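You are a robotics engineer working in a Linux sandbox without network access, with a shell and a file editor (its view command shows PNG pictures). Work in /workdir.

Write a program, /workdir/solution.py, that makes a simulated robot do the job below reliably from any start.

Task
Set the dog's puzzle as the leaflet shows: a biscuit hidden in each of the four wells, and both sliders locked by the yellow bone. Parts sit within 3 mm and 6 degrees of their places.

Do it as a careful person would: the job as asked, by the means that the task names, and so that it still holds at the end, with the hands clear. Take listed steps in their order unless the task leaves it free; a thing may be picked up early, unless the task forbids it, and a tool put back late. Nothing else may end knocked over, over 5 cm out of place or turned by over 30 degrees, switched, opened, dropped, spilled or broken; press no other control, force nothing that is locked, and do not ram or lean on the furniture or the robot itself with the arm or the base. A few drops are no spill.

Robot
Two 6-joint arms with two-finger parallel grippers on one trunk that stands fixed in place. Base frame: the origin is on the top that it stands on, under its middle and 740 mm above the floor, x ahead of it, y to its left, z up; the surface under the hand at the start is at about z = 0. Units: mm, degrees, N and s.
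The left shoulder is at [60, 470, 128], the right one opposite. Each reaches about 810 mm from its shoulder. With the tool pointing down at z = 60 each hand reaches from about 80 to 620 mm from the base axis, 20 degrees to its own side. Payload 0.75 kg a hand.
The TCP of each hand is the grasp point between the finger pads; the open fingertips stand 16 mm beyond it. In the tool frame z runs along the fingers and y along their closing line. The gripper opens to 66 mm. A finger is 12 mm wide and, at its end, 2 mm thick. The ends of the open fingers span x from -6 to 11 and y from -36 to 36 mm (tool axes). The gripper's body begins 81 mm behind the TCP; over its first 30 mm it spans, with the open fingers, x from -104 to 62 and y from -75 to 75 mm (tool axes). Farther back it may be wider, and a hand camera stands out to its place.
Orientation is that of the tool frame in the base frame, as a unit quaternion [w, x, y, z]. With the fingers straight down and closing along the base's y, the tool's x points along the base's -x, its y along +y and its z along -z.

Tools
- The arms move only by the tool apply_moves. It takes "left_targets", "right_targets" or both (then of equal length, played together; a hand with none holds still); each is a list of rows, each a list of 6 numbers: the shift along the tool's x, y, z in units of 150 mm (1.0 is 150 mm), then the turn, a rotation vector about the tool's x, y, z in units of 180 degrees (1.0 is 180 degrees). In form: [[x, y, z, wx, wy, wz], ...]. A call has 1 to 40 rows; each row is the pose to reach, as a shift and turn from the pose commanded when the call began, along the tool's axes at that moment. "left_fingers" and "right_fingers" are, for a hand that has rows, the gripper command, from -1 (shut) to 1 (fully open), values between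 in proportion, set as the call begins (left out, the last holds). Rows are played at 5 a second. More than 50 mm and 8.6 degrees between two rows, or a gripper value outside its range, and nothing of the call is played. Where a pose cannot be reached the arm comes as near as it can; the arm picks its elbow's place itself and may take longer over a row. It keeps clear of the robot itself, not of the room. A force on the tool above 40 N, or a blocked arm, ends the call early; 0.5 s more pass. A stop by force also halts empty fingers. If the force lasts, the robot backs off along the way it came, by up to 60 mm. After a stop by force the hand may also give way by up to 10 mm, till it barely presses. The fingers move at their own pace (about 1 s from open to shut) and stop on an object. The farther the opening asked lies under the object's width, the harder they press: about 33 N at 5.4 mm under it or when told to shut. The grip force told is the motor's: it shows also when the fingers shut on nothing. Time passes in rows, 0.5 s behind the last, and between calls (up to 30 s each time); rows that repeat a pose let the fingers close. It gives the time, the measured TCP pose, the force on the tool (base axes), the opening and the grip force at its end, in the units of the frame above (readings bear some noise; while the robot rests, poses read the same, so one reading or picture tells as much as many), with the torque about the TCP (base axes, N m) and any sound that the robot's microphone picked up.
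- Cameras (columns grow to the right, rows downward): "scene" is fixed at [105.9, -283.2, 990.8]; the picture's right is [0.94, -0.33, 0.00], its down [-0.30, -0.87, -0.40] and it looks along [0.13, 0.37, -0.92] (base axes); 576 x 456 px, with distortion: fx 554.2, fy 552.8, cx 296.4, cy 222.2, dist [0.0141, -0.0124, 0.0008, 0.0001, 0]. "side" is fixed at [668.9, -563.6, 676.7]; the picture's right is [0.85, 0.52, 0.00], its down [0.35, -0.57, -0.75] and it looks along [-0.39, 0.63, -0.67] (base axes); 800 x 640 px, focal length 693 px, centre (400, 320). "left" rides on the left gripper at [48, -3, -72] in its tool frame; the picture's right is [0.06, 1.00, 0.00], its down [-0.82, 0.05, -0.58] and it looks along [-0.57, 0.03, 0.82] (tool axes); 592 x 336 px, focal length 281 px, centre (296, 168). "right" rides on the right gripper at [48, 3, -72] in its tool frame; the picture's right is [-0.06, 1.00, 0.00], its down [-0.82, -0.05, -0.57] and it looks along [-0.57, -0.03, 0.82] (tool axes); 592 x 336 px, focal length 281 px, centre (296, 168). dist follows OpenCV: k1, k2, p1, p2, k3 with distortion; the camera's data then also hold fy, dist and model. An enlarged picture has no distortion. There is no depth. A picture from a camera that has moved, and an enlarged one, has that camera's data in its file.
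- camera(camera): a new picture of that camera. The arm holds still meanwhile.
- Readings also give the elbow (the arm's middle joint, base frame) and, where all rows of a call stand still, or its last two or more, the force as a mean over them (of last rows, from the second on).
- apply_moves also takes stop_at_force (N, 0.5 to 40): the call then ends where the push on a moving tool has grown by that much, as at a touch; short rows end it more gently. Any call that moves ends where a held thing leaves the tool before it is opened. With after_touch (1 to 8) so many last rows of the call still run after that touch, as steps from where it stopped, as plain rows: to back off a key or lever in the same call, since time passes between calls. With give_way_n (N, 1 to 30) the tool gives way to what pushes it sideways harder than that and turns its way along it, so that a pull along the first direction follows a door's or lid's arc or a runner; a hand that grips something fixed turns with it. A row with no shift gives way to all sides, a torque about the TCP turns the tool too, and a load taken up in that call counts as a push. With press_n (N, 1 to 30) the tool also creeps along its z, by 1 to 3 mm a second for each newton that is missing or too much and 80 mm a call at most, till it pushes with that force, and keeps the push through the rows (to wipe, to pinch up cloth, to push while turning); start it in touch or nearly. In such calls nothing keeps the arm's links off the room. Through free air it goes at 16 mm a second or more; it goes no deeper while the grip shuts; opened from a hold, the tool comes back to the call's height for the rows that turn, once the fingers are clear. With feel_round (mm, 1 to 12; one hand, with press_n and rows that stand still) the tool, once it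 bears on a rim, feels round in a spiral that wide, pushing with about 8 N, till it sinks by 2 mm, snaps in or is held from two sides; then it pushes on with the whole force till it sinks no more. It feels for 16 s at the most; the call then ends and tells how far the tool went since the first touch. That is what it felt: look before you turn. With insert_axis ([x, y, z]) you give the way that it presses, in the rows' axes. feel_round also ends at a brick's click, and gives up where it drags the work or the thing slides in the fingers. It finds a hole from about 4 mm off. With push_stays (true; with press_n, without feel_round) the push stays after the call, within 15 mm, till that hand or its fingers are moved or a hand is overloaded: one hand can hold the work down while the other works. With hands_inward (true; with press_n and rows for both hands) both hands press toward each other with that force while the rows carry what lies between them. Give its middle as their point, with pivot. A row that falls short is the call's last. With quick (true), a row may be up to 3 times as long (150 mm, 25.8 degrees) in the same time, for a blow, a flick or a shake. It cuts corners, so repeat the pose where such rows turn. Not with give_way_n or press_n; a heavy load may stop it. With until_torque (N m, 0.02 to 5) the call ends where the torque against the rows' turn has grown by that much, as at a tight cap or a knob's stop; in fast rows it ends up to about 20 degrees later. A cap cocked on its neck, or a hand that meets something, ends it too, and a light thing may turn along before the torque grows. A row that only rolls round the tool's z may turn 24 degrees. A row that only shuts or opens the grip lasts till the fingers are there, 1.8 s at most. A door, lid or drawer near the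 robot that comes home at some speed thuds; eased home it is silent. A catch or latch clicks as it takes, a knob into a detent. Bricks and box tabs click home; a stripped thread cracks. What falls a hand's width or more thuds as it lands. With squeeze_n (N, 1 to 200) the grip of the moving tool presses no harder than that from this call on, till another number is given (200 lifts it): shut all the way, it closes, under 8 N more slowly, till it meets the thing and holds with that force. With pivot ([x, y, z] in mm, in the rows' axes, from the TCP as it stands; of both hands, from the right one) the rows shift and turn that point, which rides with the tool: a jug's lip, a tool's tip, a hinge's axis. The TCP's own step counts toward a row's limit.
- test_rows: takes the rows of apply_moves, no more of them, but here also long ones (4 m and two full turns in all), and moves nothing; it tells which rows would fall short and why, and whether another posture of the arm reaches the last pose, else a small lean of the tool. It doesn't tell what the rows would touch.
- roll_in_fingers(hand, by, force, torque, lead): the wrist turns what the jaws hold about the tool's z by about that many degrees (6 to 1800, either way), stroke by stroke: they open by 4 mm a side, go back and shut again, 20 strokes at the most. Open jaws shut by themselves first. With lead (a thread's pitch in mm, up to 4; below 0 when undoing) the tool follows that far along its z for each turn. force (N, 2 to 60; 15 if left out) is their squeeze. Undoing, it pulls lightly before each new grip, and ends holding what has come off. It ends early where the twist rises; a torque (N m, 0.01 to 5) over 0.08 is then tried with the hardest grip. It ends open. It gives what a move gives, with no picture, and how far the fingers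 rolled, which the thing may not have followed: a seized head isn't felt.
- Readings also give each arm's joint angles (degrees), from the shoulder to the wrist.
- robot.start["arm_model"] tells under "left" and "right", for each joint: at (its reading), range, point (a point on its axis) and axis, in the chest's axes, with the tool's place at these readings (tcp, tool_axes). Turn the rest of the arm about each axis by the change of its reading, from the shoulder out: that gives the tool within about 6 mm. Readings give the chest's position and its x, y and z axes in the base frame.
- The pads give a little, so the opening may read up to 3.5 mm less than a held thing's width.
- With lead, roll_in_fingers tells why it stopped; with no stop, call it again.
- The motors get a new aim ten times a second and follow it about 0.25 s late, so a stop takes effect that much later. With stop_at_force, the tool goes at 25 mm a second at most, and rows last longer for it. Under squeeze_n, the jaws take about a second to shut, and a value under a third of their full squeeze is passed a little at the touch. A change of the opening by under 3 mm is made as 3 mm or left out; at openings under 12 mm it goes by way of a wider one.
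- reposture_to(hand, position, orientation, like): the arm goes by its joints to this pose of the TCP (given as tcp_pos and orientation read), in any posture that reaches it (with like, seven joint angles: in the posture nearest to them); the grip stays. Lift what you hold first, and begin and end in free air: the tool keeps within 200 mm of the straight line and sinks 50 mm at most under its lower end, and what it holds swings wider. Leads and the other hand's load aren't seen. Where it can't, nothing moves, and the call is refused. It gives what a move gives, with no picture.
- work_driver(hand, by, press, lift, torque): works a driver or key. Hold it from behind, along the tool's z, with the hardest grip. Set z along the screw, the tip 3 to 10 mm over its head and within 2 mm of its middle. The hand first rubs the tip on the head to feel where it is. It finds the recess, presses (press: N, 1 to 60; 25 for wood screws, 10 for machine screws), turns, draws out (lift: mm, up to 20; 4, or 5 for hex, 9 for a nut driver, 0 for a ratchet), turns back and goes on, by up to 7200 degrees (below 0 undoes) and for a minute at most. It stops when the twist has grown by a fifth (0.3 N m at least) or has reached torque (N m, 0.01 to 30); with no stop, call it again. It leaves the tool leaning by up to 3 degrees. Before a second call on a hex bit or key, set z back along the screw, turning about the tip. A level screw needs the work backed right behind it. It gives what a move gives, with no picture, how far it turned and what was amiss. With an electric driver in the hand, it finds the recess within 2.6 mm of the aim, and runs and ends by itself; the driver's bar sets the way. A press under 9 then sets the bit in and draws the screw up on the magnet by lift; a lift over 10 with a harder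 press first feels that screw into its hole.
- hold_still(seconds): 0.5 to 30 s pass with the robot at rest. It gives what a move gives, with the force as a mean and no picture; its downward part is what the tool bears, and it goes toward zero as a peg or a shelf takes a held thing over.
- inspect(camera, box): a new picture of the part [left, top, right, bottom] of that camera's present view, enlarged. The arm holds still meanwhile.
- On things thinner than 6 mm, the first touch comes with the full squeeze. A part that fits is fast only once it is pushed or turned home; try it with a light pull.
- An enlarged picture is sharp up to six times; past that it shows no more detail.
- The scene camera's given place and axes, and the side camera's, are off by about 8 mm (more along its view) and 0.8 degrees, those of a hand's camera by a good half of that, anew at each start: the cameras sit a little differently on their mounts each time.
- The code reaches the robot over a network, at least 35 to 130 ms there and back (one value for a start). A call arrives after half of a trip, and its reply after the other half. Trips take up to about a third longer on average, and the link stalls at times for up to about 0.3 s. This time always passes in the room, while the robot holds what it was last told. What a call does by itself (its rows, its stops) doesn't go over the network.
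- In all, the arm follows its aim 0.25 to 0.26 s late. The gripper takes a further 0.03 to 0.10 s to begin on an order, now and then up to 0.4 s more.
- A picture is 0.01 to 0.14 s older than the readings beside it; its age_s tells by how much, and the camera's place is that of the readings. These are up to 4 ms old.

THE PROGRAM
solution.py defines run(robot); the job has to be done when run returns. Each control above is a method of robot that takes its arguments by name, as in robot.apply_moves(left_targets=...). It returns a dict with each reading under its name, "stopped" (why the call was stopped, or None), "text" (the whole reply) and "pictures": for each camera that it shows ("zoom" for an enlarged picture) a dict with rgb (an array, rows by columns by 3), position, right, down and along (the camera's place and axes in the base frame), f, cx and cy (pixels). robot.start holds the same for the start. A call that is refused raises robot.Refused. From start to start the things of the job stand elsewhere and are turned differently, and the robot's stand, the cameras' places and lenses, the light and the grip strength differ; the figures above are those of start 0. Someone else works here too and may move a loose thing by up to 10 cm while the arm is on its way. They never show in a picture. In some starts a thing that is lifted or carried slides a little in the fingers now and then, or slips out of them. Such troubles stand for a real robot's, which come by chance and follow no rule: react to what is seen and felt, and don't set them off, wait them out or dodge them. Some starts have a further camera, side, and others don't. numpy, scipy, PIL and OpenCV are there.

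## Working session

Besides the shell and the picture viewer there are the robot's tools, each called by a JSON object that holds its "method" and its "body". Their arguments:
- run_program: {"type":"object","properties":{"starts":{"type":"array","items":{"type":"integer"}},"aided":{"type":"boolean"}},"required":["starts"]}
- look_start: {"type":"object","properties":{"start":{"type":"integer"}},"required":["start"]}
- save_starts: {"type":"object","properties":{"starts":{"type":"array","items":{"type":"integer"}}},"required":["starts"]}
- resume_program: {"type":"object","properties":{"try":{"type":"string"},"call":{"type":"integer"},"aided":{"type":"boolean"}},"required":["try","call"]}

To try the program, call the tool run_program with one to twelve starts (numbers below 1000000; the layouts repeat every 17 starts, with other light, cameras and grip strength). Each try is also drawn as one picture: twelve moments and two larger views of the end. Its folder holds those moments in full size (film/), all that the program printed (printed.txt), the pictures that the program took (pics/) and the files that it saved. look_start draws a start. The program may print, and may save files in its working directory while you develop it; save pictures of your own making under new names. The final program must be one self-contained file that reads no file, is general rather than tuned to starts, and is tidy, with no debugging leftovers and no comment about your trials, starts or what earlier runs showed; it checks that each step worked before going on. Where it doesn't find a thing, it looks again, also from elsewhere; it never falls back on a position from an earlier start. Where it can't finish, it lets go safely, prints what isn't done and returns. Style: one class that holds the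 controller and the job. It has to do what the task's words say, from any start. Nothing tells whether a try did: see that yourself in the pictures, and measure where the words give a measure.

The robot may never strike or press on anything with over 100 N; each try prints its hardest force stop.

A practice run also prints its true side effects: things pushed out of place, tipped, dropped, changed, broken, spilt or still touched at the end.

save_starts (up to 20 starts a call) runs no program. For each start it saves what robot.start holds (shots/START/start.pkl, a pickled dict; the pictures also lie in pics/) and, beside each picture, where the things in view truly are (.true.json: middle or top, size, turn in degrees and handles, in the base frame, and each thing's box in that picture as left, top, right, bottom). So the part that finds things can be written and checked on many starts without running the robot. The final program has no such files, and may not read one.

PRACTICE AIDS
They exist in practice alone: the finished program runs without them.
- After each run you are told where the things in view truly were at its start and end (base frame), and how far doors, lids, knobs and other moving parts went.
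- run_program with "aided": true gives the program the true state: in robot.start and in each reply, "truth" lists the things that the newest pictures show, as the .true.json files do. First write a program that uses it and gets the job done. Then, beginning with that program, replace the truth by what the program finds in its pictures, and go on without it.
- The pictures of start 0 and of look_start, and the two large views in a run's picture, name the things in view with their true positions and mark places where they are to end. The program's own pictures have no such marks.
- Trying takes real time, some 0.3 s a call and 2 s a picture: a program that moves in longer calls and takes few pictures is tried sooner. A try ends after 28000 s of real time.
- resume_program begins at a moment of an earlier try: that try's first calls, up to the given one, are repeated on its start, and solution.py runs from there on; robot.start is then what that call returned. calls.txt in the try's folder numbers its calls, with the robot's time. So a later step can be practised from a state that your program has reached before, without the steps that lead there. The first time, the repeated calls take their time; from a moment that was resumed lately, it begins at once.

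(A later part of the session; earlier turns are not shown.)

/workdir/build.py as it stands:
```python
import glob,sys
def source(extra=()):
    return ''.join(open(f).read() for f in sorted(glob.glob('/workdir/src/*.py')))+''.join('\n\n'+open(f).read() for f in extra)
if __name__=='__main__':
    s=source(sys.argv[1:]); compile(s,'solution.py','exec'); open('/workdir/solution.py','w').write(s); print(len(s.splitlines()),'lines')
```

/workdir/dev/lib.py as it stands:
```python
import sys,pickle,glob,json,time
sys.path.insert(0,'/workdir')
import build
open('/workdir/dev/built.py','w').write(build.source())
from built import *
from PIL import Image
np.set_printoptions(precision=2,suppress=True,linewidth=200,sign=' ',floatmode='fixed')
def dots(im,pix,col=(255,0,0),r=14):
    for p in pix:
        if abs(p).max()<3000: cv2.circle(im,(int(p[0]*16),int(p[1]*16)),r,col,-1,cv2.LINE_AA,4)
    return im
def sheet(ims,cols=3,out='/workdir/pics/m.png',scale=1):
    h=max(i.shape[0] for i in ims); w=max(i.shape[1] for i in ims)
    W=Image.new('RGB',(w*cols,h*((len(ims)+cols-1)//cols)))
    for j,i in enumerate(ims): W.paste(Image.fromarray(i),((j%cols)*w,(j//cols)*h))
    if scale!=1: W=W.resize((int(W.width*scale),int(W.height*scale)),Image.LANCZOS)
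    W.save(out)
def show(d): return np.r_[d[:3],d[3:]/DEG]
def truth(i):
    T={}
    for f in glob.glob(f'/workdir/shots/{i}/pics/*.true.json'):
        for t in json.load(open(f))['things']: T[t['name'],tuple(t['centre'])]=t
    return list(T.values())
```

{"method": "run_program", "body": {"starts": [1001,1002,1003,1004,1005,1006,1007,1008,1009,1010,1011,1012], "aided": false}}

```text
start 1001: the program ran to its end; ended at 615 s after 472 calls; force stops 0; side effects: none; picture: runs/028_start1001/film.png
truly, at the start (base frame, mm): dog puzzle board middle [246.0, 54.0, 21.0], turned -36.0 degrees; dog biscuit middle [222.0, -210.0, 8.0], turned -140.0 degrees; dog biscuit middle [162.0, -281.0, 8.0], turned 70.0 degrees; dog biscuit middle [191.0, -144.0, 8.0], turned 51.0 degrees; dog biscuit middle [58.0, -171.0, 8.0], turned 90.0 degrees; blue slider middle [-30.0, -194.0, 18.0], turned 163.0 degrees; blue slider middle [46.0, 226.0, 18.0], turned 39.0 degrees; yellow bone block middle [261.0, 304.0, 17.0], turned -119.0 degrees; red round cover middle [151.0, 267.0, 26.0], turned 142.0 degrees; green square cover middle [358.0, -135.0, 20.0], turned -100.0 degrees
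truly, at the end (base frame, mm): dog puzzle board middle [246.0, 54.0, 21.0], turned -35.0 degrees; dog biscuit middle [175.0, 50.0, 17.0], turned -153.0 degrees; dog biscuit middle [230.0, 119.0, 17.0], turned 154.0 degrees; dog biscuit middle [268.0, -11.0, 17.0], turned 49.0 degrees; dog biscuit middle [315.0, 61.0, 17.0], turned 85.0 degrees; blue slider middle [269.0, -12.0, 47.0], turned 145.0 degrees; blue slider middle [178.0, 52.0, 47.0], turned -34.0 degrees; yellow bone block middle [223.0, 21.0, 46.0], turned 146.0 degrees; red round cover middle [229.0, 121.0, 55.0], turned -132.0 degrees; green square cover middle [313.0, 62.0, 49.0], turned -124.0 degrees
Setback: the right hand finds no free way
The puzzle is set.

start 1002: the program ran to its end; ended at 741 s after 505 calls; force stops 0; side effects: none; picture: runs/028_start1002/film.png
truly, at the start (base frame, mm): dog puzzle board middle [388.0, 234.0, 21.0], turned -40.0 degrees; dog biscuit middle [320.0, 28.0, 8.0], turned 47.0 degrees; dog biscuit middle [383.0, -62.0, 8.0], turned 52.0 degrees; dog biscuit middle [165.0, -92.0, 8.0], turned 159.0 degrees; dog biscuit middle [7.0, -116.0, 8.0], turned 15.0 degrees; blue slider middle [79.0, -105.0, 18.0], turned -135.0 degrees; blue slider middle [128.0, 210.0, 18.0], turned -107.0 degrees; yellow bone block middle [11.0, 284.0, 17.0], turned 123.0 degrees; red round cover middle [232.0, 28.0, 26.0], turned 85.0 degrees; green square cover middle [1.0, -221.0, 20.0], turned 117.0 degrees
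truly, at the end (base frame, mm): dog puzzle board middle [385.0, 235.0, 21.0], turned -41.0 degrees; dog biscuit middle [402.0, 170.0, 17.0], turned -7.0 degrees; dog biscuit middle [375.0, 303.0, 17.0], turned 83.0 degrees; dog biscuit middle [317.0, 241.0, 17.0], turned 118.0 degrees; dog biscuit middle [454.0, 237.0, 17.0], turned 139.0 degrees; blue slider middle [402.0, 168.0, 47.0], turned 139.0 degrees; blue slider middle [317.0, 242.0, 47.0], turned -41.0 degrees; yellow bone block middle [359.0, 204.0, 46.0], turned 139.0 degrees; red round cover middle [375.0, 305.0, 55.0], turned -105.0 degrees; green square cover middle [454.0, 236.0, 49.0], turned 139.0 degrees
Setback: the slider is no longer where it was
The puzzle is set.

start 1003: the program ran to its end; ended at 610 s after 433 calls; force stops 0; side effects: none; picture: runs/028_start1003/film.png
truly, at the start (base frame, mm): dog puzzle board middle [356.0, 23.0, 21.0], turned -84.0 degrees; dog biscuit middle [188.0, 38.0, 8.0], turned -76.0 degrees; dog biscuit middle [165.0, 224.0, 8.0], turned 82.0 degrees; dog biscuit middle [162.0, 106.0, 8.0], turned 42.0 degrees; dog biscuit middle [262.0, 236.0, 8.0], turned 154.0 degrees; blue slider middle [369.0, 212.0, 18.0], turned 172.0 degrees; blue slider middle [378.0, -181.0, 18.0], turned -9.0 degrees; yellow bone block middle [193.0, -121.0, 17.0], turned 39.0 degrees; red round cover middle [471.0, -257.0, 26.0], turned 173.0 degrees; green square cover middle [506.0, 126.0, 20.0], turned -180.0 degrees; leaflet middle [645.0, 67.0, 133.0], turned -90.0 degrees
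truly, at the end (base frame, mm): dog puzzle board middle [352.0, 20.0, 21.0], turned -84.0 degrees; dog biscuit middle [308.0, 71.0, 17.0], turned 140.0 degrees; blue slider middle [307.0, 72.0, 47.0], turned 96.0 degrees; blue slider middle [318.0, -39.0, 47.0], turned 96.0 degrees; yellow bone block middle [312.0, 15.0, 46.0], turned 96.0 degrees; red round cover middle [392.0, 76.0, 55.0], turned -165.0 degrees; green square cover middle [402.0, -26.0, 49.0], turned -174.0 degrees
The puzzle is set.

start 1004: the program ran to its end; ended at 705 s after 511 calls; force stops 0; side effects: none; picture: runs/028_start1004/film.png
truly, at the start (base frame, mm): dog puzzle board middle [352.0, 49.0, 21.0], turned 12.0 degrees; dog biscuit middle [307.0, -190.0, 8.0], turned 6.0 degrees; dog biscuit middle [252.0, -252.0, 8.0], turned -2.0 degrees; dog biscuit middle [-1.0, -146.0, 8.0], turned 12.0 degrees; dog biscuit middle [4.0, -205.0, 8.0], turned 139.0 degrees; blue slider middle [108.0, -156.0, 18.0], turned 151.0 degrees; blue slider middle [82.0, 304.0, 18.0], turned 2.0 degrees; yellow bone block middle [198.0, 274.0, 17.0], turned 87.0 degrees; red round cover middle [151.0, 90.0, 26.0], turned 155.0 degrees; green square cover middle [378.0, -195.0, 20.0], turned -8.0 degrees
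truly, at the end (base frame, mm): dog puzzle board middle [351.0, 47.0, 21.0], turned 11.0 degrees; dog biscuit middle [293.0, 82.0, 17.0], turned 27.0 degrees; dog biscuit middle [413.0, 20.0, 17.0], turned 40.0 degrees; dog biscuit middle [393.0, 101.0, 17.0], turned -109.0 degrees; dog biscuit middle [304.0, -4.0, 17.0], turned 127.0 degrees; blue slider middle [414.0, 19.0, 47.0], turned -169.0 degrees; blue slider middle [305.0, -3.0, 47.0], turned -169.0 degrees; yellow bone block middle [358.0, 9.0, 46.0], turned 11.0 degrees; red round cover middle [291.0, 83.0, 55.0], turned 107.0 degrees; green square cover middle [393.0, 102.0, 49.0], turned 11.0 degrees
Setback: the biscuit is not where it was
Setback: the slider is no longer where it was
The puzzle is set.

start 1005: the program ran to its end; ended at 840 s after 571 calls; force stops 0; side effects: none; picture: runs/028_start1005/film.png
truly, at the start (base frame, mm): dog puzzle board middle [350.0, 9.0, 21.0], turned 170.0 degrees; dog biscuit middle [374.0, -197.0, 8.0], turned -108.0 degrees; dog biscuit middle [214.0, -271.0, 8.0], turned 128.0 degrees; dog biscuit middle [157.0, -223.0, 8.0], turned 46.0 degrees; dog biscuit middle [4.0, -251.0, 8.0], turned 93.0 degrees; blue slider middle [47.0, -135.0, 18.0], turned -99.0 degrees; blue slider middle [-5.0, 225.0, 18.0], turned -141.0 degrees; yellow bone block middle [352.0, 239.0, 17.0], turned -126.0 degrees; red round cover middle [135.0, -29.0, 26.0], turned 115.0 degrees; green square cover middle [219.0, -164.0, 20.0], turned 78.0 degrees
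truly, at the end (base frame, mm): dog puzzle board middle [348.0, 13.0, 21.0], turned 170.0 degrees; dog biscuit middle [392.0, -40.0, 17.0], turned -46.0 degrees; dog biscuit middle [408.0, 42.0, 17.0], turned -122.0 degrees; dog biscuit middle [301.0, 60.0, 17.0], turned 35.0 degrees; dog biscuit middle [289.0, -24.0, 17.0], turned -71.0 degrees; blue slider middle [299.0, 62.0, 47.0], turned 171.0 degrees; blue slider middle [410.0, 42.0, 47.0], turned -10.0 degrees; yellow bone block middle [354.0, 52.0, 46.0], turned -10.0 degrees; red round cover middle [391.0, -42.0, 55.0], turned 45.0 degrees; green square cover middle [288.0, -25.0, 49.0], turned 80.0 degrees
Setback: the biscuit is no longer where it was
The puzzle is set.

start 1006: the program ran to its end; ended at 573 s after 431 calls; force stops 0; side effects: none; picture: runs/028_start1006/film.png
truly, at the start (base frame, mm): dog puzzle board middle [193.0, 9.0, 21.0], turned 164.0 degrees; dog biscuit middle [121.0, 205.0, 8.0], turned 95.0 degrees; dog biscuit middle [125.0, 264.0, 8.0], turned -52.0 degrees; dog biscuit middle [229.0, 206.0, 8.0], turned 66.0 degrees; dog biscuit middle [208.0, 302.0, 8.0], turned 133.0 degrees; blue slider middle [306.0, 243.0, 18.0], turned 1.0 degrees; blue slider middle [251.0, -254.0, 18.0], turned -129.0 degrees; yellow bone block middle [284.0, -352.0, 17.0], turned 164.0 degrees; red round cover middle [405.0, -160.0, 26.0], turned 14.0 degrees; green square cover middle [347.0, 386.0, 20.0], turned 133.0 degrees; leaflet middle [563.0, 181.0, 133.0], turned -71.0 degrees
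truly, at the end (base frame, mm): dog puzzle board middle [194.0, 7.0, 21.0], turned 163.0 degrees; dog biscuit middle [258.0, 31.0, 17.0], turned 94.0 degrees; dog biscuit middle [231.0, -51.0, 17.0], turned -32.0 degrees; dog biscuit middle [131.0, -21.0, 17.0], turned 148.0 degrees; dog biscuit middle [154.0, 62.0, 17.0], turned 84.0 degrees; blue slider middle [259.0, 29.0, 47.0], turned -17.0 degrees; blue slider middle [153.0, 62.0, 47.0], turned -17.0 degrees; yellow bone block middle [206.0, 44.0, 46.0], turned 163.0 degrees; red round cover middle [231.0, -53.0, 55.0], turned 42.0 degrees; green square cover middle [130.0, -21.0, 49.0], turned -107.0 degrees
Setback: the biscuit is no longer where it was
The puzzle is set.

start 1007: the program ran to its end; ended at 641 s after 475 calls; force stops 0; side effects: none; picture: runs/028_start1007/film.png
truly, at the start (base frame, mm): dog puzzle board middle [213.0, -97.0, 21.0], turned -180.0 degrees; dog biscuit middle [355.0, 61.0, 8.0], turned 12.0 degrees; dog biscuit middle [285.0, 185.0, 8.0], turned 50.0 degrees; dog biscuit middle [432.0, 24.0, 8.0], turned -33.0 degrees; dog biscuit middle [388.0, 210.0, 8.0], turned -165.0 degrees; blue slider middle [463.0, 124.0, 18.0], turned -3.0 degrees; blue slider middle [340.0, -245.0, 18.0], turned 166.0 degrees; yellow bone block middle [132.0, -323.0, 17.0], turned -28.0 degrees; red round cover middle [242.0, -277.0, 26.0], turned 33.0 degrees; green square cover middle [316.0, 308.0, 20.0], turned -15.0 degrees; leaflet middle [631.0, -97.0, 133.0], turned -90.0 degrees
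truly, at the end (base frame, mm): dog puzzle board middle [211.0, -94.0, 21.0], turned -178.0 degrees; dog biscuit middle [155.0, -56.0, 17.0], turned -11.0 degrees; dog biscuit middle [159.0, -142.0, 17.0], turned 108.0 degrees; dog biscuit middle [264.0, -137.0, 17.0], turned -11.0 degrees; dog biscuit middle [261.0, -51.0, 17.0], turned 167.0 degrees; blue slider middle [153.0, -57.0, 47.0], turned 2.0 degrees; blue slider middle [263.0, -53.0, 47.0], turned -178.0 degrees; yellow bone block middle [208.0, -55.0, 46.0], turned 2.0 degrees; red round cover middle [264.0, -139.0, 55.0], turned 126.0 degrees; green square cover middle [161.0, -141.0, 49.0], turned -88.0 degrees
Setback: the square cover is not where it was
Setback: the square cover is not where it was
The puzzle is set.

start 1008: the program ran to its end; ended at 603 s after 418 calls; force stops 0; side effects: none; picture: runs/028_start1008/film.png
truly, at the start (base frame, mm): dog puzzle board middle [245.0, 10.0, 21.0], turned 137.0 degrees; dog biscuit middle [234.0, 221.0, 8.0], turned -103.0 degrees; dog biscuit middle [253.0, 272.0, 8.0], turned -14.0 degrees; dog biscuit middle [315.0, 250.0, 8.0], turned -86.0 degrees; dog biscuit middle [373.0, 280.0, 8.0], turned 67.0 degrees; blue slider middle [477.0, 101.0, 18.0], turned 114.0 degrees; blue slider middle [299.0, -316.0, 18.0], turned 159.0 degrees; yellow bone block middle [198.0, -230.0, 17.0], turned 177.0 degrees; red round cover middle [479.0, -200.0, 26.0], turned 169.0 degrees; green square cover middle [468.0, 314.0, 20.0], turned -37.0 degrees; leaflet middle [662.0, 50.0, 133.0], turned -82.0 degrees
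truly, at the end (base frame, mm): dog puzzle board middle [242.0, 9.0, 21.0], turned 137.0 degrees; dog biscuit middle [250.0, -59.0, 17.0], turned -120.0 degrees; dog biscuit middle [229.0, 77.0, 17.0], turned -163.0 degrees; dog biscuit middle [311.0, 1.0, 17.0], turned -8.0 degrees; dog biscuit middle [174.0, 10.0, 17.0], turned -140.0 degrees; blue slider middle [229.0, 76.0, 47.0], turned 137.0 degrees; blue slider middle [310.0, 1.0, 47.0], turned 137.0 degrees; yellow bone block middle [270.0, 37.0, 46.0], turned 137.0 degrees; red round cover middle [249.0, -62.0, 55.0], turned -144.0 degrees; green square cover middle [173.0, 12.0, 49.0], turned 137.0 degrees
The puzzle is set.

start 1009: the program ran to its end; ended at 829 s after 621 calls; force stops 0; side effects: none; picture: runs/028_start1009/film.png
truly, at the start (base frame, mm): dog puzzle board middle [235.0, -42.0, 21.0], turned 28.0 degrees; dog biscuit middle [186.0, 129.0, 8.0], turned -64.0 degrees; dog biscuit middle [148.0, 283.0, 8.0], turned -57.0 degrees; dog biscuit middle [322.0, 209.0, 8.0], turned 60.0 degrees; dog biscuit middle [291.0, 309.0, 8.0], turned 67.0 degrees; blue slider middle [438.0, 224.0, 18.0], turned 110.0 degrees; blue slider middle [304.0, -372.0, 18.0], turned 136.0 degrees; yellow bone block middle [493.0, -245.0, 17.0], turned 25.0 degrees; red round cover middle [210.0, -317.0, 26.0], turned -109.0 degrees; green square cover middle [359.0, 300.0, 20.0], turned -30.0 degrees; leaflet middle [640.0, 60.0, 133.0], turned -96.0 degrees
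truly, at the end (base frame, mm): dog puzzle board middle [236.0, -47.0, 21.0], turned 28.0 degrees; dog biscuit middle [206.0, -108.0, 17.0], turned -91.0 degrees; dog biscuit middle [261.0, 18.0, 17.0], turned -103.0 degrees; dog biscuit middle [304.0, -57.0, 17.0], turned 45.0 degrees; dog biscuit middle [169.0, -29.0, 17.0], turned -53.0 degrees; blue slider middle [305.0, -57.0, 47.0], turned 28.0 degrees; blue slider middle [206.0, -109.0, 47.0], turned -152.0 degrees; yellow bone block middle [254.0, -82.0, 46.0], turned 28.0 degrees; red round cover middle [168.0, -30.0, 55.0], turned -143.0 degrees; green square cover middle [261.0, 19.0, 49.0], turned -62.0 degrees
The puzzle is set.

start 1010: the program ran to its end; ended at 601 s after 439 calls; force stops 0; side effects: none; picture: runs/028_start1010/film.png
truly, at the start (base frame, mm): dog puzzle board middle [308.0, -64.0, 21.0], turned -180.0 degrees; dog biscuit middle [265.0, 106.0, 8.0], turned -91.0 degrees; dog biscuit middle [206.0, 140.0, 8.0], turned 158.0 degrees; dog biscuit middle [258.0, 166.0, 8.0], turned -132.0 degrees; dog biscuit middle [198.0, 251.0, 8.0], turned 165.0 degrees; blue slider middle [418.0, 126.0, 18.0], turned -173.0 degrees; blue slider middle [283.0, -294.0, 18.0], turned -17.0 degrees; yellow bone block middle [160.0, -241.0, 17.0], turned 74.0 degrees; red round cover middle [380.0, -206.0, 26.0], turned 110.0 degrees; green square cover middle [304.0, 319.0, 20.0], turned 172.0 degrees; leaflet middle [586.0, -112.0, 133.0], turned -97.0 degrees
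truly, at the end (base frame, mm): dog puzzle board middle [307.0, -65.0, 21.0], turned -179.0 degrees; dog biscuit middle [359.0, -110.0, 17.0], turned -120.0 degrees; dog biscuit middle [255.0, -110.0, 17.0], turned 76.0 degrees; dog biscuit middle [251.0, -24.0, 17.0], turned -150.0 degrees; dog biscuit middle [362.0, -23.0, 17.0], turned 151.0 degrees; blue slider middle [250.0, -25.0, 47.0], turned -179.0 degrees; blue slider middle [362.0, -23.0, 47.0], turned 1.0 degrees; yellow bone block middle [306.0, -24.0, 46.0], turned 0.0 degrees; red round cover middle [360.0, -110.0, 55.0], turned 96.0 degrees; green square cover middle [255.0, -110.0, 49.0], turned -179.0 degrees
Setback: the biscuit is no longer where it was
The puzzle is set.

start 1011: the program ran to its end; ended at 534 s after 396 calls; force stops 0; side effects: none; picture: runs/028_start1011/film.png
truly, at the start (base frame, mm): dog puzzle board middle [219.0, 12.0, 21.0], turned -11.0 degrees; dog biscuit middle [234.0, 201.0, 8.0], turned 77.0 degrees; dog biscuit middle [251.0, 265.0, 8.0], turned -53.0 degrees; dog biscuit middle [325.0, 179.0, 8.0], turned 2.0 degrees; dog biscuit middle [332.0, 294.0, 8.0], turned 102.0 degrees; blue slider middle [462.0, 129.0, 18.0], turned -60.0 degrees; blue slider middle [325.0, -422.0, 18.0], turned -52.0 degrees; yellow bone block middle [292.0, -294.0, 17.0], turned 104.0 degrees; red round cover middle [209.0, -146.0, 26.0], turned 95.0 degrees; green square cover middle [494.0, 214.0, 20.0], turned -106.0 degrees; leaflet middle [632.0, -152.0, 133.0], turned -104.0 degrees
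truly, at the end (base frame, mm): dog puzzle board middle [217.0, 12.0, 21.0], turned -11.0 degrees; dog biscuit middle [277.0, 47.0, 17.0], turned -71.0 degrees; dog biscuit middle [175.0, 67.0, 17.0], turned 12.0 degrees; dog biscuit middle [155.0, -15.0, 17.0], turned -70.0 degrees; dog biscuit middle [263.0, -39.0, 17.0], turned 8.0 degrees; blue slider middle [264.0, -39.0, 47.0], turned -11.0 degrees; blue slider middle [154.0, -16.0, 47.0], turned -11.0 degrees; yellow bone block middle [208.0, -28.0, 46.0], turned 169.0 degrees; red round cover middle [175.0, 66.0, 55.0], turned 112.0 degrees; green square cover middle [276.0, 48.0, 49.0], turned -101.0 degrees
The puzzle is set.

start 1012: the program ran to its end; ended at 699 s after 505 calls; force stops 0; side effects: none; picture: runs/028_start1012/film.png
truly, at the start (base frame, mm): dog puzzle board middle [368.0, -108.0, 21.0], turned -82.0 degrees; dog biscuit middle [175.0, -35.0, 8.0], turned 164.0 degrees; dog biscuit middle [244.0, 60.0, 8.0], turned 101.0 degrees; dog biscuit middle [443.0, 80.0, 8.0], turned -125.0 degrees; dog biscuit middle [336.0, 221.0, 8.0], turned -55.0 degrees; blue slider middle [377.0, 89.0, 18.0], turned 0.0 degrees; blue slider middle [347.0, -320.0, 18.0], turned 90.0 degrees; yellow bone block middle [458.0, -429.0, 17.0], turned -22.0 degrees; red round cover middle [160.0, -248.0, 26.0], turned -90.0 degrees; green square cover middle [357.0, 294.0, 20.0], turned -133.0 degrees; leaflet middle [640.0, -10.0, 133.0], turned -76.0 degrees
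truly, at the end (base frame, mm): dog puzzle board middle [364.0, -119.0, 21.0], turned -79.0 degrees; dog biscuit middle [334.0, -181.0, 17.0], turned 60.0 degrees; dog biscuit middle [316.0, -72.0, 17.0], turned 34.0 degrees; dog biscuit middle [399.0, -60.0, 17.0], turned -149.0 degrees; dog biscuit middle [420.0, -159.0, 17.0], turned -29.0 degrees; blue slider middle [336.0, -182.0, 47.0], turned 101.0 degrees; blue slider middle [315.0, -72.0, 47.0], turned 101.0 degrees; yellow bone block middle [325.0, -128.0, 46.0], turned 101.0 degrees; red round cover middle [399.0, -60.0, 55.0], turned -95.0 degrees; green square cover middle [419.0, -162.0, 49.0], turned 102.0 degrees
The puzzle is set.
```

```bash
cd /workdir && ls runs/028_start1003 runs/028_start1003/film | head -40; cat runs/028_start1003/printed.txt; grep -rl "truly" runs/028_start1003 | head
```

```text
runs/028_start1003:
calls.txt
film
film.png
pics
printed.txt
solution.py

runs/028_start1003/film:
00_0s.png
01_20s.png
02_61s.png
03_89s.png
04_116s.png
05_147s.png
06_206s.png
07_257s.png
08_318s.png
09_396s.png
10_549s.png
11_610s.png
The puzzle is set.
runs/028_start1003/solution.py
```

View /workdir/runs/028_start1003/film.png

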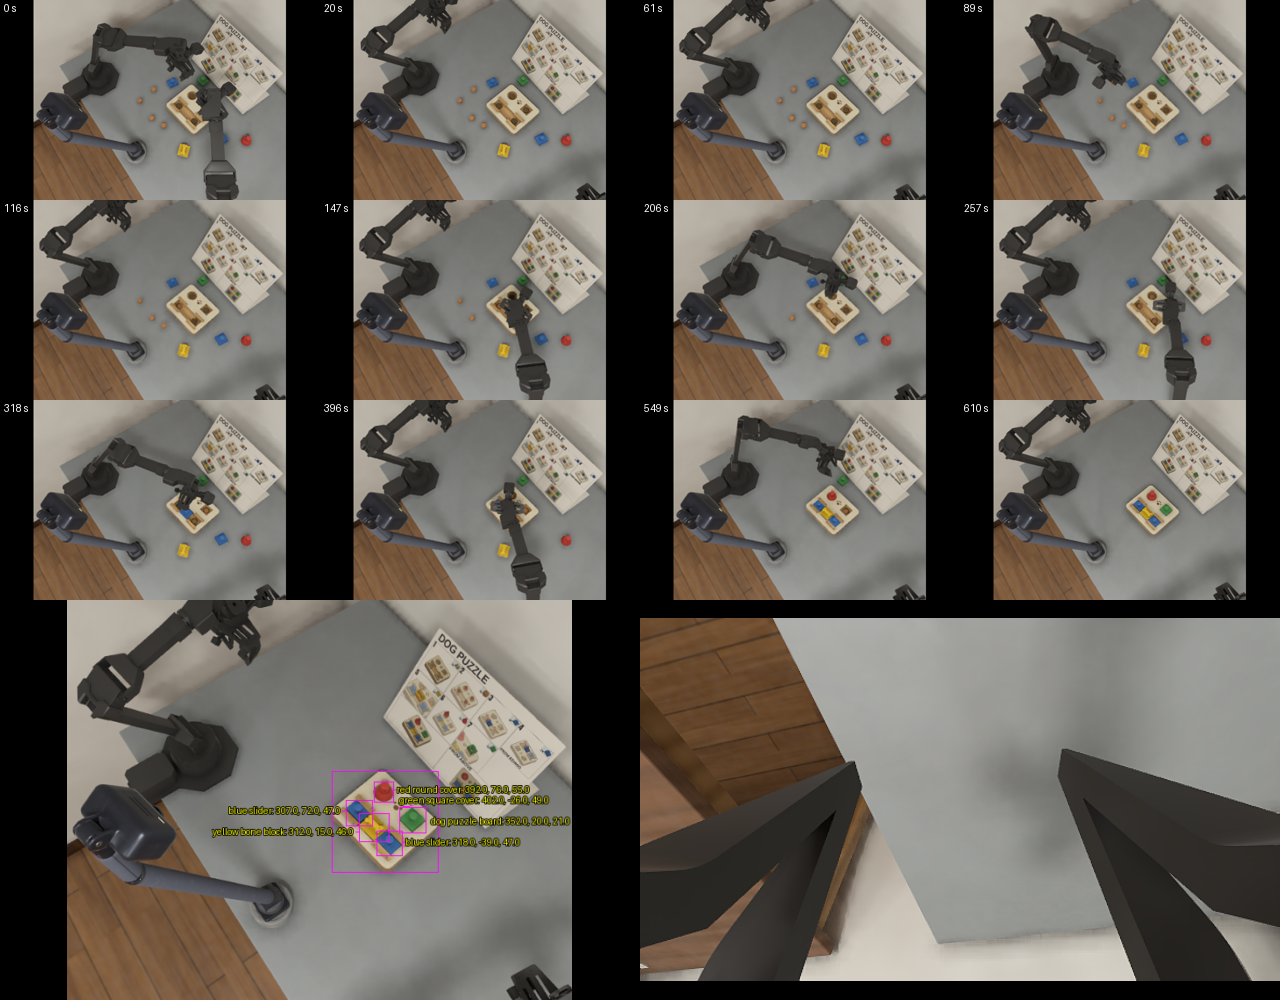

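```bash
mkdir -p /workdir/dev/ends && cd /workdir/dev && cat > ends/028.txt <<'EOF'
1001 B 246 54 -35; b 175 50 17; b 230 119 17; b 268 -11 17; b 315 61 17; s 269 -12 47 145; s 178 52 47 -34; o 223 21 46 146; r 229 121 55; g 313 62 49 -124
1002 B 385 235 -41; b 402 170 17; b 375 303 17; b 317 241 17; b 454 237 17; s 402 168 47 139; s 317 242 47 -41; o 359 204 46 139; r 375 305 55; g 454 236 49 139
1003 B 352 20 -84; b 308 71 17; s 307 72 47 96; s 318 -39 47 96; o 312 15 46 96; r 392 76 55; g 402 -26 49 -174
1004 B 351 47 11; b 293 82 17; b 413 20 17; b 393 101 17; b 304 -4 17; s 414 19 47 -169; s 305 -3 47 -169; o 358 9 46 11; r 291 83 55; g 393 102 49 11
1005 B 348 13 170; b 392 -40 17; b 408 42 17; b 301 60 17; b 289 -24 17; s 299 62 47 171; s 410 42 47 -10; o 354 52 46 -10; r 391 -42 55; g 288 -25 49 80
1006 B 194 7 163; b 258 31 17; b 231 -51 17; b 131 -21 17; b 154 62 17; s 259 29 47 -17; s 153 62 47 -17; o 206 44 46 163; r 231 -53 55; g 130 -21 49 -107
1007 B 211 -94 -178; b 155 -56 17; b 159 -142 17; b 264 -137 17; b 261 -51 17; s 153 -57 47 2; s 263 -53 47 -178; o 208 -55 46 2; r 264 -139 55; g 161 -141 49 -88
1008 B 242 9 137; b 250 -59 17; b 229 77 17; b 311 1 17; b 174 10 17; s 229 76 47 137; s 310 1 47 137; o 270 37 46 137; r 249 -62 55; g 173 12 49 137
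1009 B 236 -47 28; b 206 -108 17; b 261 18 17; b 304 -57 17; b 169 -29 17; s 305 -57 47 28; s 206 -109 47 -152; o 254 -82 46 28; r 168 -30 55; g 261 19 49 -62
1010 B 307 -65 -179; b 359 -110 17; b 255 -110 17; b 251 -24 17; b 362 -23 17; s 250 -25 47 -179; s 362 -23 47 1; o 306 -24 46 0; r 360 -110 55; g 255 -110 49 -179
1011 B 217 12 -11; b 277 47 17; b 175 67 17; b 155 -15 17; b 263 -39 17; s 264 -39 47 -11; s 154 -16 47 -11; o 208 -28 46 169; r 175 66 55; g 276 48 49 -101
1012 B 364 -119 -79; b 334 -181 17; b 316 -72 17; b 399 -60 17; b 420 -159 17; s 336 -182 47 101; s 315 -72 47 101; o 325 -128 46 101; r 399 -60 55; g 419 -162 49 102
EOF
cat > ends.py <<'EOF'
import sys,numpy as np
W=[(-55.5,-40),(55.5,-40),(-52,46),(52,46)]
G={'b':W,'s':W[:2],'o':[(0,-40)],'r':[W[2]],'g':[W[3]]}; ZZ={'b':17,'s':47,'o':46,'r':55,'g':49}; P={'s':180,'o':180,'g':90}
for l in open(f'ends/{sys.argv[1]}.txt'):
    n,rest=l.split(' ',1); items=[i.split() for i in rest.split(';')]
    bx,by,ba=map(float,items[0][1:]); c,s=np.cos(np.radians(ba)),np.sin(np.radians(ba))
    out={k:[] for k in G}; yaw=[];dz=[]
    for k,*v in items[1:]:
        v=list(map(float,v)); x,y=v[0]-bx,v[1]-by; p=np.array([c*x+s*y,-s*x+c*y])
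        d=np.linalg.norm(np.array(G[k])-p,axis=1); out[k].append((int(d.argmin()),d.min())); dz.append(abs(v[2]-ZZ[k]))
        if k in P: yaw.append(abs((v[3]-ba+P[k]/2)%P[k]-P[k]/2))
    print(n,'wells',sorted(i for i,_ in out['b']),'bisc',' '.join('%.1f'%d for _,d in sorted(out['b'])),'| parts',' '.join('%.1f'%d for k in 'sorg' for _,d in out[k]),'| dz',max(dz),'yaw',max(yaw))
EOF
python3 ends.py 028; cd ..; ls runs/028_start1003/pics | wc -l; ls runs/028_start1003/pics | grep png | tr '\n' ' '
```

```text
1001 wells [0, 1, 2, 3] bisc 4.0 0.7 2.5 0.9 | parts 1.5 1.1 0.2 0.9 2.0 | dz 0.0 yaw 1.0
1002 wells [0, 1, 2, 3] bisc 0.3 2.1 1.3 1.5 | parts 1.4 0.8 0.8 1.5 0.6 | dz 0.0 yaw 0.0
1003 wells [0] bisc 1.6 | parts 1.1 0.4 0.8 0.6 1.5 | dz 0.0 yaw 0.0
1004 wells [0, 1, 2, 3] bisc 1.2 1.7 1.8 1.1 | parts 1.1 0.9 1.4 0.8 0.3 | dz 0.0 yaw 0.0
1005 wells [0, 1, 2, 3] bisc 1.8 2.2 1.5 0.8 | parts 1.3 0.9 1.0 0.7 1.9 | dz 0.0 yaw 1.0
1006 wells [0, 1, 2, 3] bisc 2.1 1.5 1.4 0.8 | parts 0.2 0.6 1.3 1.1 1.1 | dz 0.0 yaw 0.0
1007 wells [0, 1, 2, 3] bisc 4.2 0.9 1.3 1.7 | parts 1.5 2.3 1.9 1.0 0.9 | dz 0.0 yaw 0.0
1008 wells [0, 1, 2, 3] bisc 1.3 0.9 1.7 1.6 | parts 0.3 0.6 1.4 1.9 1.2 | dz 0.0 yaw 0.0
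1009 wells [0, 1, 2, 3] bisc 0.4 0.8 1.9 0.7 | parts 1.4 0.7 0.8 0.9 1.2 | dz 0.0 yaw 0.0
1010 wells [0, 1, 2, 3] bisc 1.1 2.0 0.8 2.1 | parts 1.3 1.1 1.1 0.2 2.1 | dz 0.0 yaw 1.0
1011 wells [0, 1, 2, 3] bisc 1.7 1.4 0.3 0.3 | parts 1.2 1.1 1.6 1.1 1.1 | dz 0.0 yaw 0.0
1012 wells [0, 1, 2, 3] bisc 1.9 1.3 0.9 2.4 | parts 1.1 0.9 1.4 0.9 0.7 | dz 0.0 yaw 1.0
232
000_left.png 000_right.png 000_scene.png 000_side.png 005_left.png 010_right.png 014_right.png 018_side.png 019_scene.png 022_left.png 024_left.png 027_left.png 031_right.png 033_right.png 036_right.png 039_side.png 040_scene.png 044_left.png 046_left.png 051_left.png 060_left.png 064_left.png 068_left.png 075_left.png 081_left.png 086_right.png 089_right.png 092_right.png 100_right.png 104_right.png 107_right.png 109_right.png 115_right.png 120_left.png 122_left.png 126_left.png 130_left.png 134_left.png 137_left.png 142_left.png 149_left.png 152_left.png 167_left.png 172_right.png 174_right.png 178_right.png 184_right.png 187_right.png 190_right.png 194_right.png 199_right.png 202_right.png 221_right.png 225_left.png 228_left.png 231_left.png 234_left.png 237_left.png 240_left.png 248_left.png 253_left.png 257_left.png 260_left.png 263_left.png 268_left.png 270_left.png 273_left.png 279_left.png 284_right.png 286_right.png 290_right.png 298_right.png 302_right.png 305_right.png 309_right.png 316_right.png 322_right.png 325_right.png 328_right.png 331_right.png 337_right.png 340_right.png 342_right.png 355_right.png 359_right.png 361_right.png 366_right.png 371_right.png 374_right.png 377_right.png 380_right.png 387_right.png 392_right.png 397_left.png 401_right.png 403_right.png 406_right.png 410_right.png 413_right.png 417_right.png 419_right.png 424_right.png 429_right.png 432_right.png 437_left.png 439_left.png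 442_left.png 447_left.png 450_left.png 453_left.png 456_left.png 462_left.png 467_left.png 470_left.png 473_left.png 477_right.png 
```

```bash
cd /workdir && cat dev/debug.py; cat dev/cs.py; cat dev/ov.py
```

```text
import pickle, traceback, time, functools
_LOG=[]; _CALLS=[0]; _T=[0]; _TRUTH=[None]
def _f(v,n=1): return '['+' '.join(f'{x:.{n}f}' for x in np.ravel(v))+']'
def _show(d): return _f(np.r_[d[:3],d[3:]/DEG])
def _say(*a):
    _TXT.append(f'{_CALLS[0]:4d} {_T[0]:6.1f} '+' '.join(str(x) for x in a))
_TXT=[]
class _Proxy:
    def __init__(s,r): s._r=r; s.start=r.start; s.Refused=r.Refused; _TRUTH[0]=r.start.get('truth')
    def __getattr__(s,n):
        def call(**k):
            try: r=getattr(s._r,n)(**k)
            except s.Refused as e: _say('NOTE REFUSED',n,e); raise
            _CALLS[0]+=1; _T[0]=r.get('t',_T[0])
            if r.get('pictures') and r.get('truth'): _TRUTH[0]=r['truth']
            if 'out of reach' in r.get('text',''): _say('NOTE SHORT',[v for q,v in r.items() if 'out of reach' in q])
            if r.get('stopped'): _say('STOPPED',r['stopped'],'|',r['text'][:600].replace('\n',' / '))
            return r
        return call
def _wrap(name,after=None,before=None):
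    old=getattr(PuzzleSetter,name)
    def new(s,*a,**k):
        if before: before(s,*a,**k)
        try: r=old(s,*a,**k)
        except Exception as e:
            if not hasattr(e,'said'): e.said=1; _say('SETBACK in',name,':',e,'' if type(e) in (RuntimeError,LookupError) else traceback.format_exc()[-700:].replace('\n','/'))
            raise
        if after: after(s,r,*a,**k)
        return r
    setattr(PuzzleSetter,name,new)
_wrap('check_load',lambda s,at,arm:_say('    load at',_f(at[:3,3]),'tilt %.1f'%(tilt(at)/DEG),'lead',_f((arm.aim-arm.joints)/DEG)))
_wrap('glide',lambda s,r,arm,tool,pace=25,force=None:force is not None and arm.held and _say('    stage miss',_f(transform(arm.tool,FINGERTIP*Z)-transform(tool,FINGERTIP*Z))))
def _keep(s,view,arm):
    _LOG.append(dict(call=_CALLS[0],side=arm.side,frame=view.frame,tool=arm.tool,opening=arm.opening,table=arm.table,board=s.board,held=arm.held and (arm.held.kind.name,arm.held.grip),placed=[(p.kind.name,p.pose) for p in s.placed],loose=[(p.kind.name,p.pose) for p in s.loose]))
_wrap('look',_keep)
_wrap('plan',lambda s,p,*a:_say('PLAN',p.part.kind.name,p.arm.side,_f(p.part.pose[:2,3],0),'->',_f((p.place.rest if p.place else p.spot)[:2,3],0),'RELAY'*(p.place is None),'yaw %.0f lean %.0f cost %.1f'%(p.yaw/DEG,p.lean/DEG,p.cost)))
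_wrap('pick',lambda s,r,p:_say('  picked span',p.arm.opening,'grip err',_show(difference(inverse(grip_pose(p.part.kind,p.yaw,p.lean)),p.arm.held.grip))))
_S=[0]
_wrap('settle',lambda s,r,arm,tool,flat,h,point=FINGERTIP*Z:_say('    settle',r,_CALLS[0]-_S[0],'calls miss',_f(transform(arm.tool,point)-transform(tool,point)),_f(rotation_vector(arm.tool[:3,:3]@tool[:3,:3].T)/DEG)),lambda *a,**k:_S.__setitem__(0,_CALLS[0]))
_wrap('glide',lambda s,r,arm,tool,pace=25,force=None:force is None and _say('      glide',pace,'miss',_f(transform(arm.tool,FINGERTIP*Z)-transform(tool,FINGERTIP*Z)),'stretch %.2f'%stretch(arm,tool)))
_G=[0]
_wrap('check_grip',lambda s,r,arm,view:arm.held and _say('    grip change',_show(difference(_G[0],arm.held.grip)),arm.opening),lambda s,arm,view:_G.__setitem__(0,arm.held.grip))
_B=[0]
_wrap('track_board',lambda s,r,*a,**k:_say('    board',r,_show(difference(_B[0],s.board))),lambda s,*a,**k:_B.__setitem__(0,levelled(s.board)))
_wrap('calibrate',lambda s,r:[_say('CAL',a.side,_f(a.errors[:6]/DEG),_show(a.errors[6:])) for a in s.arms])
_wrap('survey',lambda s,r,**k:_say('SURVEY board',s.board is not None and _f([*s.board[:2,3],heading(s.board)/DEG]),'leaflet',s.leaflet and _f([*s.leaflet.pose[:2,3],heading(s.leaflet.pose)/DEG,s.leaflet.score]),[p.kind.name[:2]+_f(p.pose[:2,3],0) for p in s.loose]))
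_wrap('travel',lambda s,r,arm,tool,pace=36:_say('      travel',pace,'miss',_f(transform(arm.tool,FINGERTIP*Z)-transform(tool,FINGERTIP*Z)),'low %.0f stretch %.2f'%(s.lowest(arm,arm.tool),stretch(arm,tool))))
def _true_on_board(kind,frame):
    T=_TRUTH[0] or []
    T=T['things'] if isinstance(T,dict) else T
    b=[t for t in T if 'board' in t['name']]
    if not b: return None
    B=pose((*b[0]['centre'][:2],0),Z*b[0]['yaw']*DEG)
    c=[(transform(inverse(B),t['centre'])-frame[:3,3]-Z*t['size'][2]/2,t) for t in T if kind.name.split()[0] in t['name']]
    if not c: return None
    d,t=min(c,key=lambda e:np.linalg.norm(e[0])); return _f(d)+' tilt %s yaw %.0f'%(t['tilt'],wrapped((t['yaw']-b[0]['yaw'])*DEG,kind.period or 0.01)/DEG)
_FITS=[]
def _sighted(s,at,view,place,frame):
    kind=place.kind; fit=max(_FITS,key=lambda f:(getattr(f,'hug',0)+f.share)*min(f.count,30))
    _say('  INSPECT',kind.name,at is not None,'share %.2f n %d hug %.2f afloat %d'%(fit.share,fit.count,getattr(fit,'hug',0),getattr(fit,'afloat',0)),_show(difference(s.board@frame,fit.pose)),'true',_true_on_board(kind,frame))
_wrap('sighted',_sighted,lambda *a:_FITS.clear())
_fw=fit_biscuit_in_well
def fit_biscuit_in_well(*a):
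    _FITS.append(_fw(*a)); return _FITS[-1]
for _n in ('take_step','free_hands','align','insert','bring','carry','push','inspect','set_down','lower_biscuit','centre','review','search','prepare'):
    if hasattr(PuzzleSetter,_n): _wrap(_n)
_wrap('centre',lambda s,r,place:_say('NOTE centred to',_f((place.part.pose-place.rest)[:2,3])),lambda s,place:_say('NOTE centre from',_f((place.part.pose-place.rest)[:2,3])))
_wrap('search',None,lambda s,kind:_say('NOTE search',kind.name))
_wrap('review',None,lambda s:_say('REVIEW'))
_fm=fit_mount
def fit_mount(view,opening):
    f=_fm(view,opening); _say('NOTE'*int(f.share<.85),'mount share %.2f'%f.share); return f
_cal=calibrated
def calibrated(arms,sightings,board):
    _say('  sighting',sightings[-1][0].side,'share %.2f n %d'%(sightings[-1][2].share,sightings[-1][2].count)); return _cal(arms,sightings,board)
_fp=fit_part
def fit_part(view,kind,start,spread,reach,board=None):
    f=_fp(view,kind,start,spread,reach,board); _FITS.append(f)
    if spread[0]<30 and spread[0]!=7 and spread[2]!=0.3: _say('      fit',kind.name,'share %.2f n %d match %.2f seen %.2f'%(f.share,f.count,f.match,f.seen),_show(difference(start,f.pose)))
    return f
_fbi=fit_biscuit
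def fit_biscuit(view,board,starts,spread,reaches):
    f=_fbi(view,board,starts,spread,reaches); _say('      fitbis',len(starts),'share %.2f n %d'%(f.share,f.count)); return f
_fs=find_stray
def find_stray(view,kind,board):
    f=_fs(view,kind,board); _say('NOTE stray',kind.name,f and (_f(f.pose[:3,3]),'tilt %.0f share %.2f match %.2f hug %.2f'%(tilt(f.pose)/DEG,f.share,f.match,f.hug)),'true',_true_on_board(kind,inverse(board)@f.pose) if f else ''); return f
_fb=fit_board
def fit_board(view,start,spread,reaches):
    f=_fb(view,start,spread,reaches)
    if spread[0]<30: _say('      boardfit share %.2f n %d'%(f.share,f.count),_show(np.sqrt(np.diag(f.doubt))))
    return f
_LEAD=[np.zeros(6),np.zeros(6)]
def _leads(s,r,arm,*a,**k):
    d=(arm.lead-USUAL_LEAD)/DEG; _LEAD[0]=np.minimum(_LEAD[0],d.min(0)); _LEAD[1]=np.maximum(_LEAD[1],d.max(0))
_wrap('follow',_leads)
_run=run
def run(robot):
    t=time.process_time()
    proxy=_Proxy(robot)
    try: _run(proxy)
    except Exception: print(traceback.format_exc()[-1500:])
    if _TRUTH[0]:
        proxy.camera(camera='scene')
        want=[(SLIDER,(-SLIDER_X,CHANNEL_Y)),(SLIDER,(SLIDER_X,CHANNEL_Y)),(BONE,(0,CHANNEL_Y)),(ROUND_COVER,ROUND_AT),(SQUARE_COVER,SQUARE_AT)]
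        _say('BISC',' | '.join(str(_true_on_board(BISCUIT,pose((*a,9)))) for a in WELLS))
        _say('FINAL',' | '.join(k.name[:2]+str(_true_on_board(k,pose((*a,FLOOR)))) for k,a in want))
    _say('leads',_f(_LEAD[0]),_f(_LEAD[1]))
    _say('END cpu %.0f'%(time.process_time()-t)); print(_TXT[-1])
    open('trace.txt','w').write('\n'.join(_TXT)+'\n'); pickle.dump(_LOG,open('looks.pkl','wb'))
_wrap('restate_aim',lambda s,r,arm:_say('NOTE restated; lead',_f((arm.aim-arm.joints)/DEG),'moved',_show(difference(_G[0],arm.tool))),lambda s,arm:_G.__setitem__(0,arm.tool))
import glob,re,sys,numpy as np
for d in sorted(glob.glob(f'/workdir/runs/{sys.argv[1]}_start*')):
    L=open(d+'/trace.txt').read().splitlines(); out=[]
    for l in L:
        m=re.search(r'centre from \[(.*)\]',l)
        if m: a=np.array(m.group(1).split(),float)
        m=re.search(r'centred to \[(.*)\]',l)
        if m:
            b=np.array(m.group(1).split(),float); out.append('%.1f>%.1f'%(np.linalg.norm(a),np.linalg.norm(b)))
    B=next(l for l in L if 'BISC' in l)
    print(d.split('/')[-1],' '.join(out),'| final',' '.join('%.1f'%np.hypot(*map(float,v.split()[:2])) for v in re.findall(r'\[(.*?)\]',B)))
from lib import *
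KIND={k.name:k for k in KINDS}
def load(run):
    d=f'/workdir/runs/{run}'; L=pickle.load(open(d+'/looks.pkl','rb'))
    files=sorted(glob.glob(d+'/pics/*_left.png')+glob.glob(d+'/pics/*_right.png'))
    out={}
    calls=[l.split() for l in open(d+'/calls.txt')]
    allp=sorted(f for f in glob.glob(d+'/pics/*.png') if not f.split('/')[-1].startswith('000'))
    cams=[int(c[0]) for c in calls if c[-1]=='camera']
    m=dict(zip(cams,allp))
    for t in open(d+'/trace.txt'):
        if 'restated' in t and 'moved [0.0 0.0 0.0 0.0 0.0 0.0]' in t and run<'025':
            r=int(t.split()[0]); m={c+(c>=r):f for c,f in m.items()}
    for l in L:
        if l['call'] in m: l['file']=m[l['call']]; out[l['call']]=l
    return out,m
def pic_of(f):
    j=json.load(open(f[:-4]+'.json')); j['rgb']=np.array(Image.open(f).convert('RGB')); return j
def view_at(l):
    j=pic_of(l['file']); v=view_of(j,l['table'],l['frame']); v.hidden=silhouette(v,l['tool'],[finger_solid(l['opening'],s) for s in (1,-1)]); return v,j['rgb']
def draw(l):
    v,im=view_at(l); im=im.copy()
    if l['board'] is not None: dots(im,project(v,l['board'],BOARD_EDGES[in_sight(v,l['board'],BOARD_EDGES[:,:3]),:3]),(255,0,255),10)
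    things=[(n,p,(0,255,255)) for n,p in l['loose']]+[(n,l['board']@p,(0,0,0)) for n,p in l['placed']]
    if l['held']: things.append((l['held'][0],l['tool']@l['held'][1],(255,255,255)))
    for n,p,c in things:
        if transform(inverse(v.frame),p[:3,3])[2]>30: dots(im,solid_outline(v,p,KIND[n].solids)[1],c,11)
    cv2.putText(im,str(l['call']),(5,20),0,0.6,(255,0,0),2)
    return im
if __name__=='__main__':
    ims=[]
    for a in sys.argv[1:]:
        if 'start' in a: L,m=load(a)
        else: ims.append(draw(L[int(a)]))
    sheet(ims,3,scale=0.85 if len(ims)>2 else 1)
```

```bash
cd /workdir && python3 build.py dev/debug.py && echo built
```

```text
1895 lines
built
```

{"method": "run_program", "body": {"starts": [1001,1007,1003], "aided": true}}

```text
start 1001: the program ran to its end; ended at 631 s after 495 calls; force stops 0; side effects: none; picture: runs/029_start1001/film.png
truly, at the start (base frame, mm): dog puzzle board middle [246.0, 54.0, 21.0], turned -36.0 degrees; dog biscuit middle [222.0, -210.0, 8.0], turned -140.0 degrees; dog biscuit middle [162.0, -281.0, 8.0], turned 70.0 degrees; dog biscuit middle [191.0, -144.0, 8.0], turned 51.0 degrees; dog biscuit middle [58.0, -171.0, 8.0], turned 90.0 degrees; blue slider middle [-30.0, -194.0, 18.0], turned 163.0 degrees; blue slider middle [46.0, 226.0, 18.0], turned 39.0 degrees; yellow bone block middle [261.0, 304.0, 17.0], turned -119.0 degrees; red round cover middle [151.0, 267.0, 26.0], turned 142.0 degrees; green square cover middle [358.0, -135.0, 20.0], turned -100.0 degrees
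truly, at the end (base frame, mm): dog puzzle board middle [246.0, 53.0, 21.0], turned -35.0 degrees; dog biscuit middle [177.0, 52.0, 17.0], turned -155.0 degrees; dog biscuit middle [230.0, 121.0, 17.0], turned -4.0 degrees; dog biscuit middle [266.0, -12.0, 17.0], turned 42.0 degrees; dog biscuit middle [315.0, 60.0, 17.0], turned 99.0 degrees; blue slider middle [269.0, -12.0, 47.0], turned 145.0 degrees; blue slider middle [177.0, 53.0, 47.0], turned 145.0 degrees; yellow bone block middle [223.0, 21.0, 46.0], turned 145.0 degrees; red round cover middle [231.0, 121.0, 55.0], turned -147.0 degrees; green square cover middle [315.0, 59.0, 49.0], turned -125.0 degrees
The puzzle is set.
 495  631.4 END cpu 20

start 1007: the program ran to its end; ended at 652 s after 492 calls; force stops 0; side effects: none; picture: runs/029_start1007/film.png
truly, at the start (base frame, mm): dog puzzle board middle [213.0, -97.0, 21.0], turned -180.0 degrees; dog biscuit middle [355.0, 61.0, 8.0], turned 12.0 degrees; dog biscuit middle [285.0, 185.0, 8.0], turned 50.0 degrees; dog biscuit middle [432.0, 24.0, 8.0], turned -33.0 degrees; dog biscuit middle [388.0, 210.0, 8.0], turned -165.0 degrees; blue slider middle [463.0, 124.0, 18.0], turned -3.0 degrees; blue slider middle [340.0, -245.0, 18.0], turned 166.0 degrees; yellow bone block middle [132.0, -323.0, 17.0], turned -28.0 degrees; red round cover middle [242.0, -277.0, 26.0], turned 33.0 degrees; green square cover middle [316.0, 308.0, 20.0], turned -15.0 degrees; leaflet middle [631.0, -97.0, 133.0], turned -90.0 degrees
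truly, at the end (base frame, mm): dog puzzle board middle [211.0, -98.0, 21.0], turned 180.0 degrees; dog biscuit middle [156.0, -58.0, 17.0], turned -13.0 degrees; dog biscuit middle [159.0, -143.0, 17.0], turned 105.0 degrees; dog biscuit middle [261.0, -144.0, 17.0], turned -12.0 degrees; dog biscuit middle [265.0, -56.0, 17.0], turned 165.0 degrees; blue slider middle [155.0, -58.0, 47.0], turned 0.0 degrees; blue slider middle [266.0, -58.0, 47.0], turned 179.0 degrees; yellow bone block middle [210.0, -59.0, 46.0], turned 0.0 degrees; red round cover middle [263.0, -144.0, 55.0], turned 66.0 degrees; green square cover middle [158.0, -143.0, 49.0], turned 0.0 degrees
Setback: the biscuit is no longer where it was
The puzzle is set.
 492  652.0 END cpu 23

start 1003: the program ran to its end; ended at 574 s after 411 calls; force stops 0; side effects: none; picture: runs/029_start1003/film.png
truly, at the start (base frame, mm): dog puzzle board middle [356.0, 23.0, 21.0], turned -84.0 degrees; dog biscuit middle [188.0, 38.0, 8.0], turned -76.0 degrees; dog biscuit middle [165.0, 224.0, 8.0], turned 82.0 degrees; dog biscuit middle [162.0, 106.0, 8.0], turned 42.0 degrees; dog biscuit middle [262.0, 236.0, 8.0], turned 154.0 degrees; blue slider middle [369.0, 212.0, 18.0], turned 172.0 degrees; blue slider middle [378.0, -181.0, 18.0], turned -9.0 degrees; yellow bone block middle [193.0, -121.0, 17.0], turned 39.0 degrees; red round cover middle [471.0, -257.0, 26.0], turned 173.0 degrees; green square cover middle [506.0, 126.0, 20.0], turned -180.0 degrees; leaflet middle [645.0, 67.0, 133.0], turned -90.0 degrees
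truly, at the end (base frame, mm): dog puzzle board middle [352.0, 23.0, 21.0], turned -85.0 degrees; dog biscuit middle [402.0, -25.0, 17.0], turned 156.0 degrees; blue slider middle [308.0, 75.0, 47.0], turned 95.0 degrees; blue slider middle [316.0, -37.0, 47.0], turned 95.0 degrees; yellow bone block middle [311.0, 18.0, 46.0], turned 95.0 degrees; red round cover middle [392.0, 78.0, 55.0], turned -165.0 degrees; green square cover middle [401.0, -24.0, 49.0], turned -175.0 degrees
Setback: the biscuit is no longer where it was
The puzzle is set.
 411  574.2 END cpu 22
```

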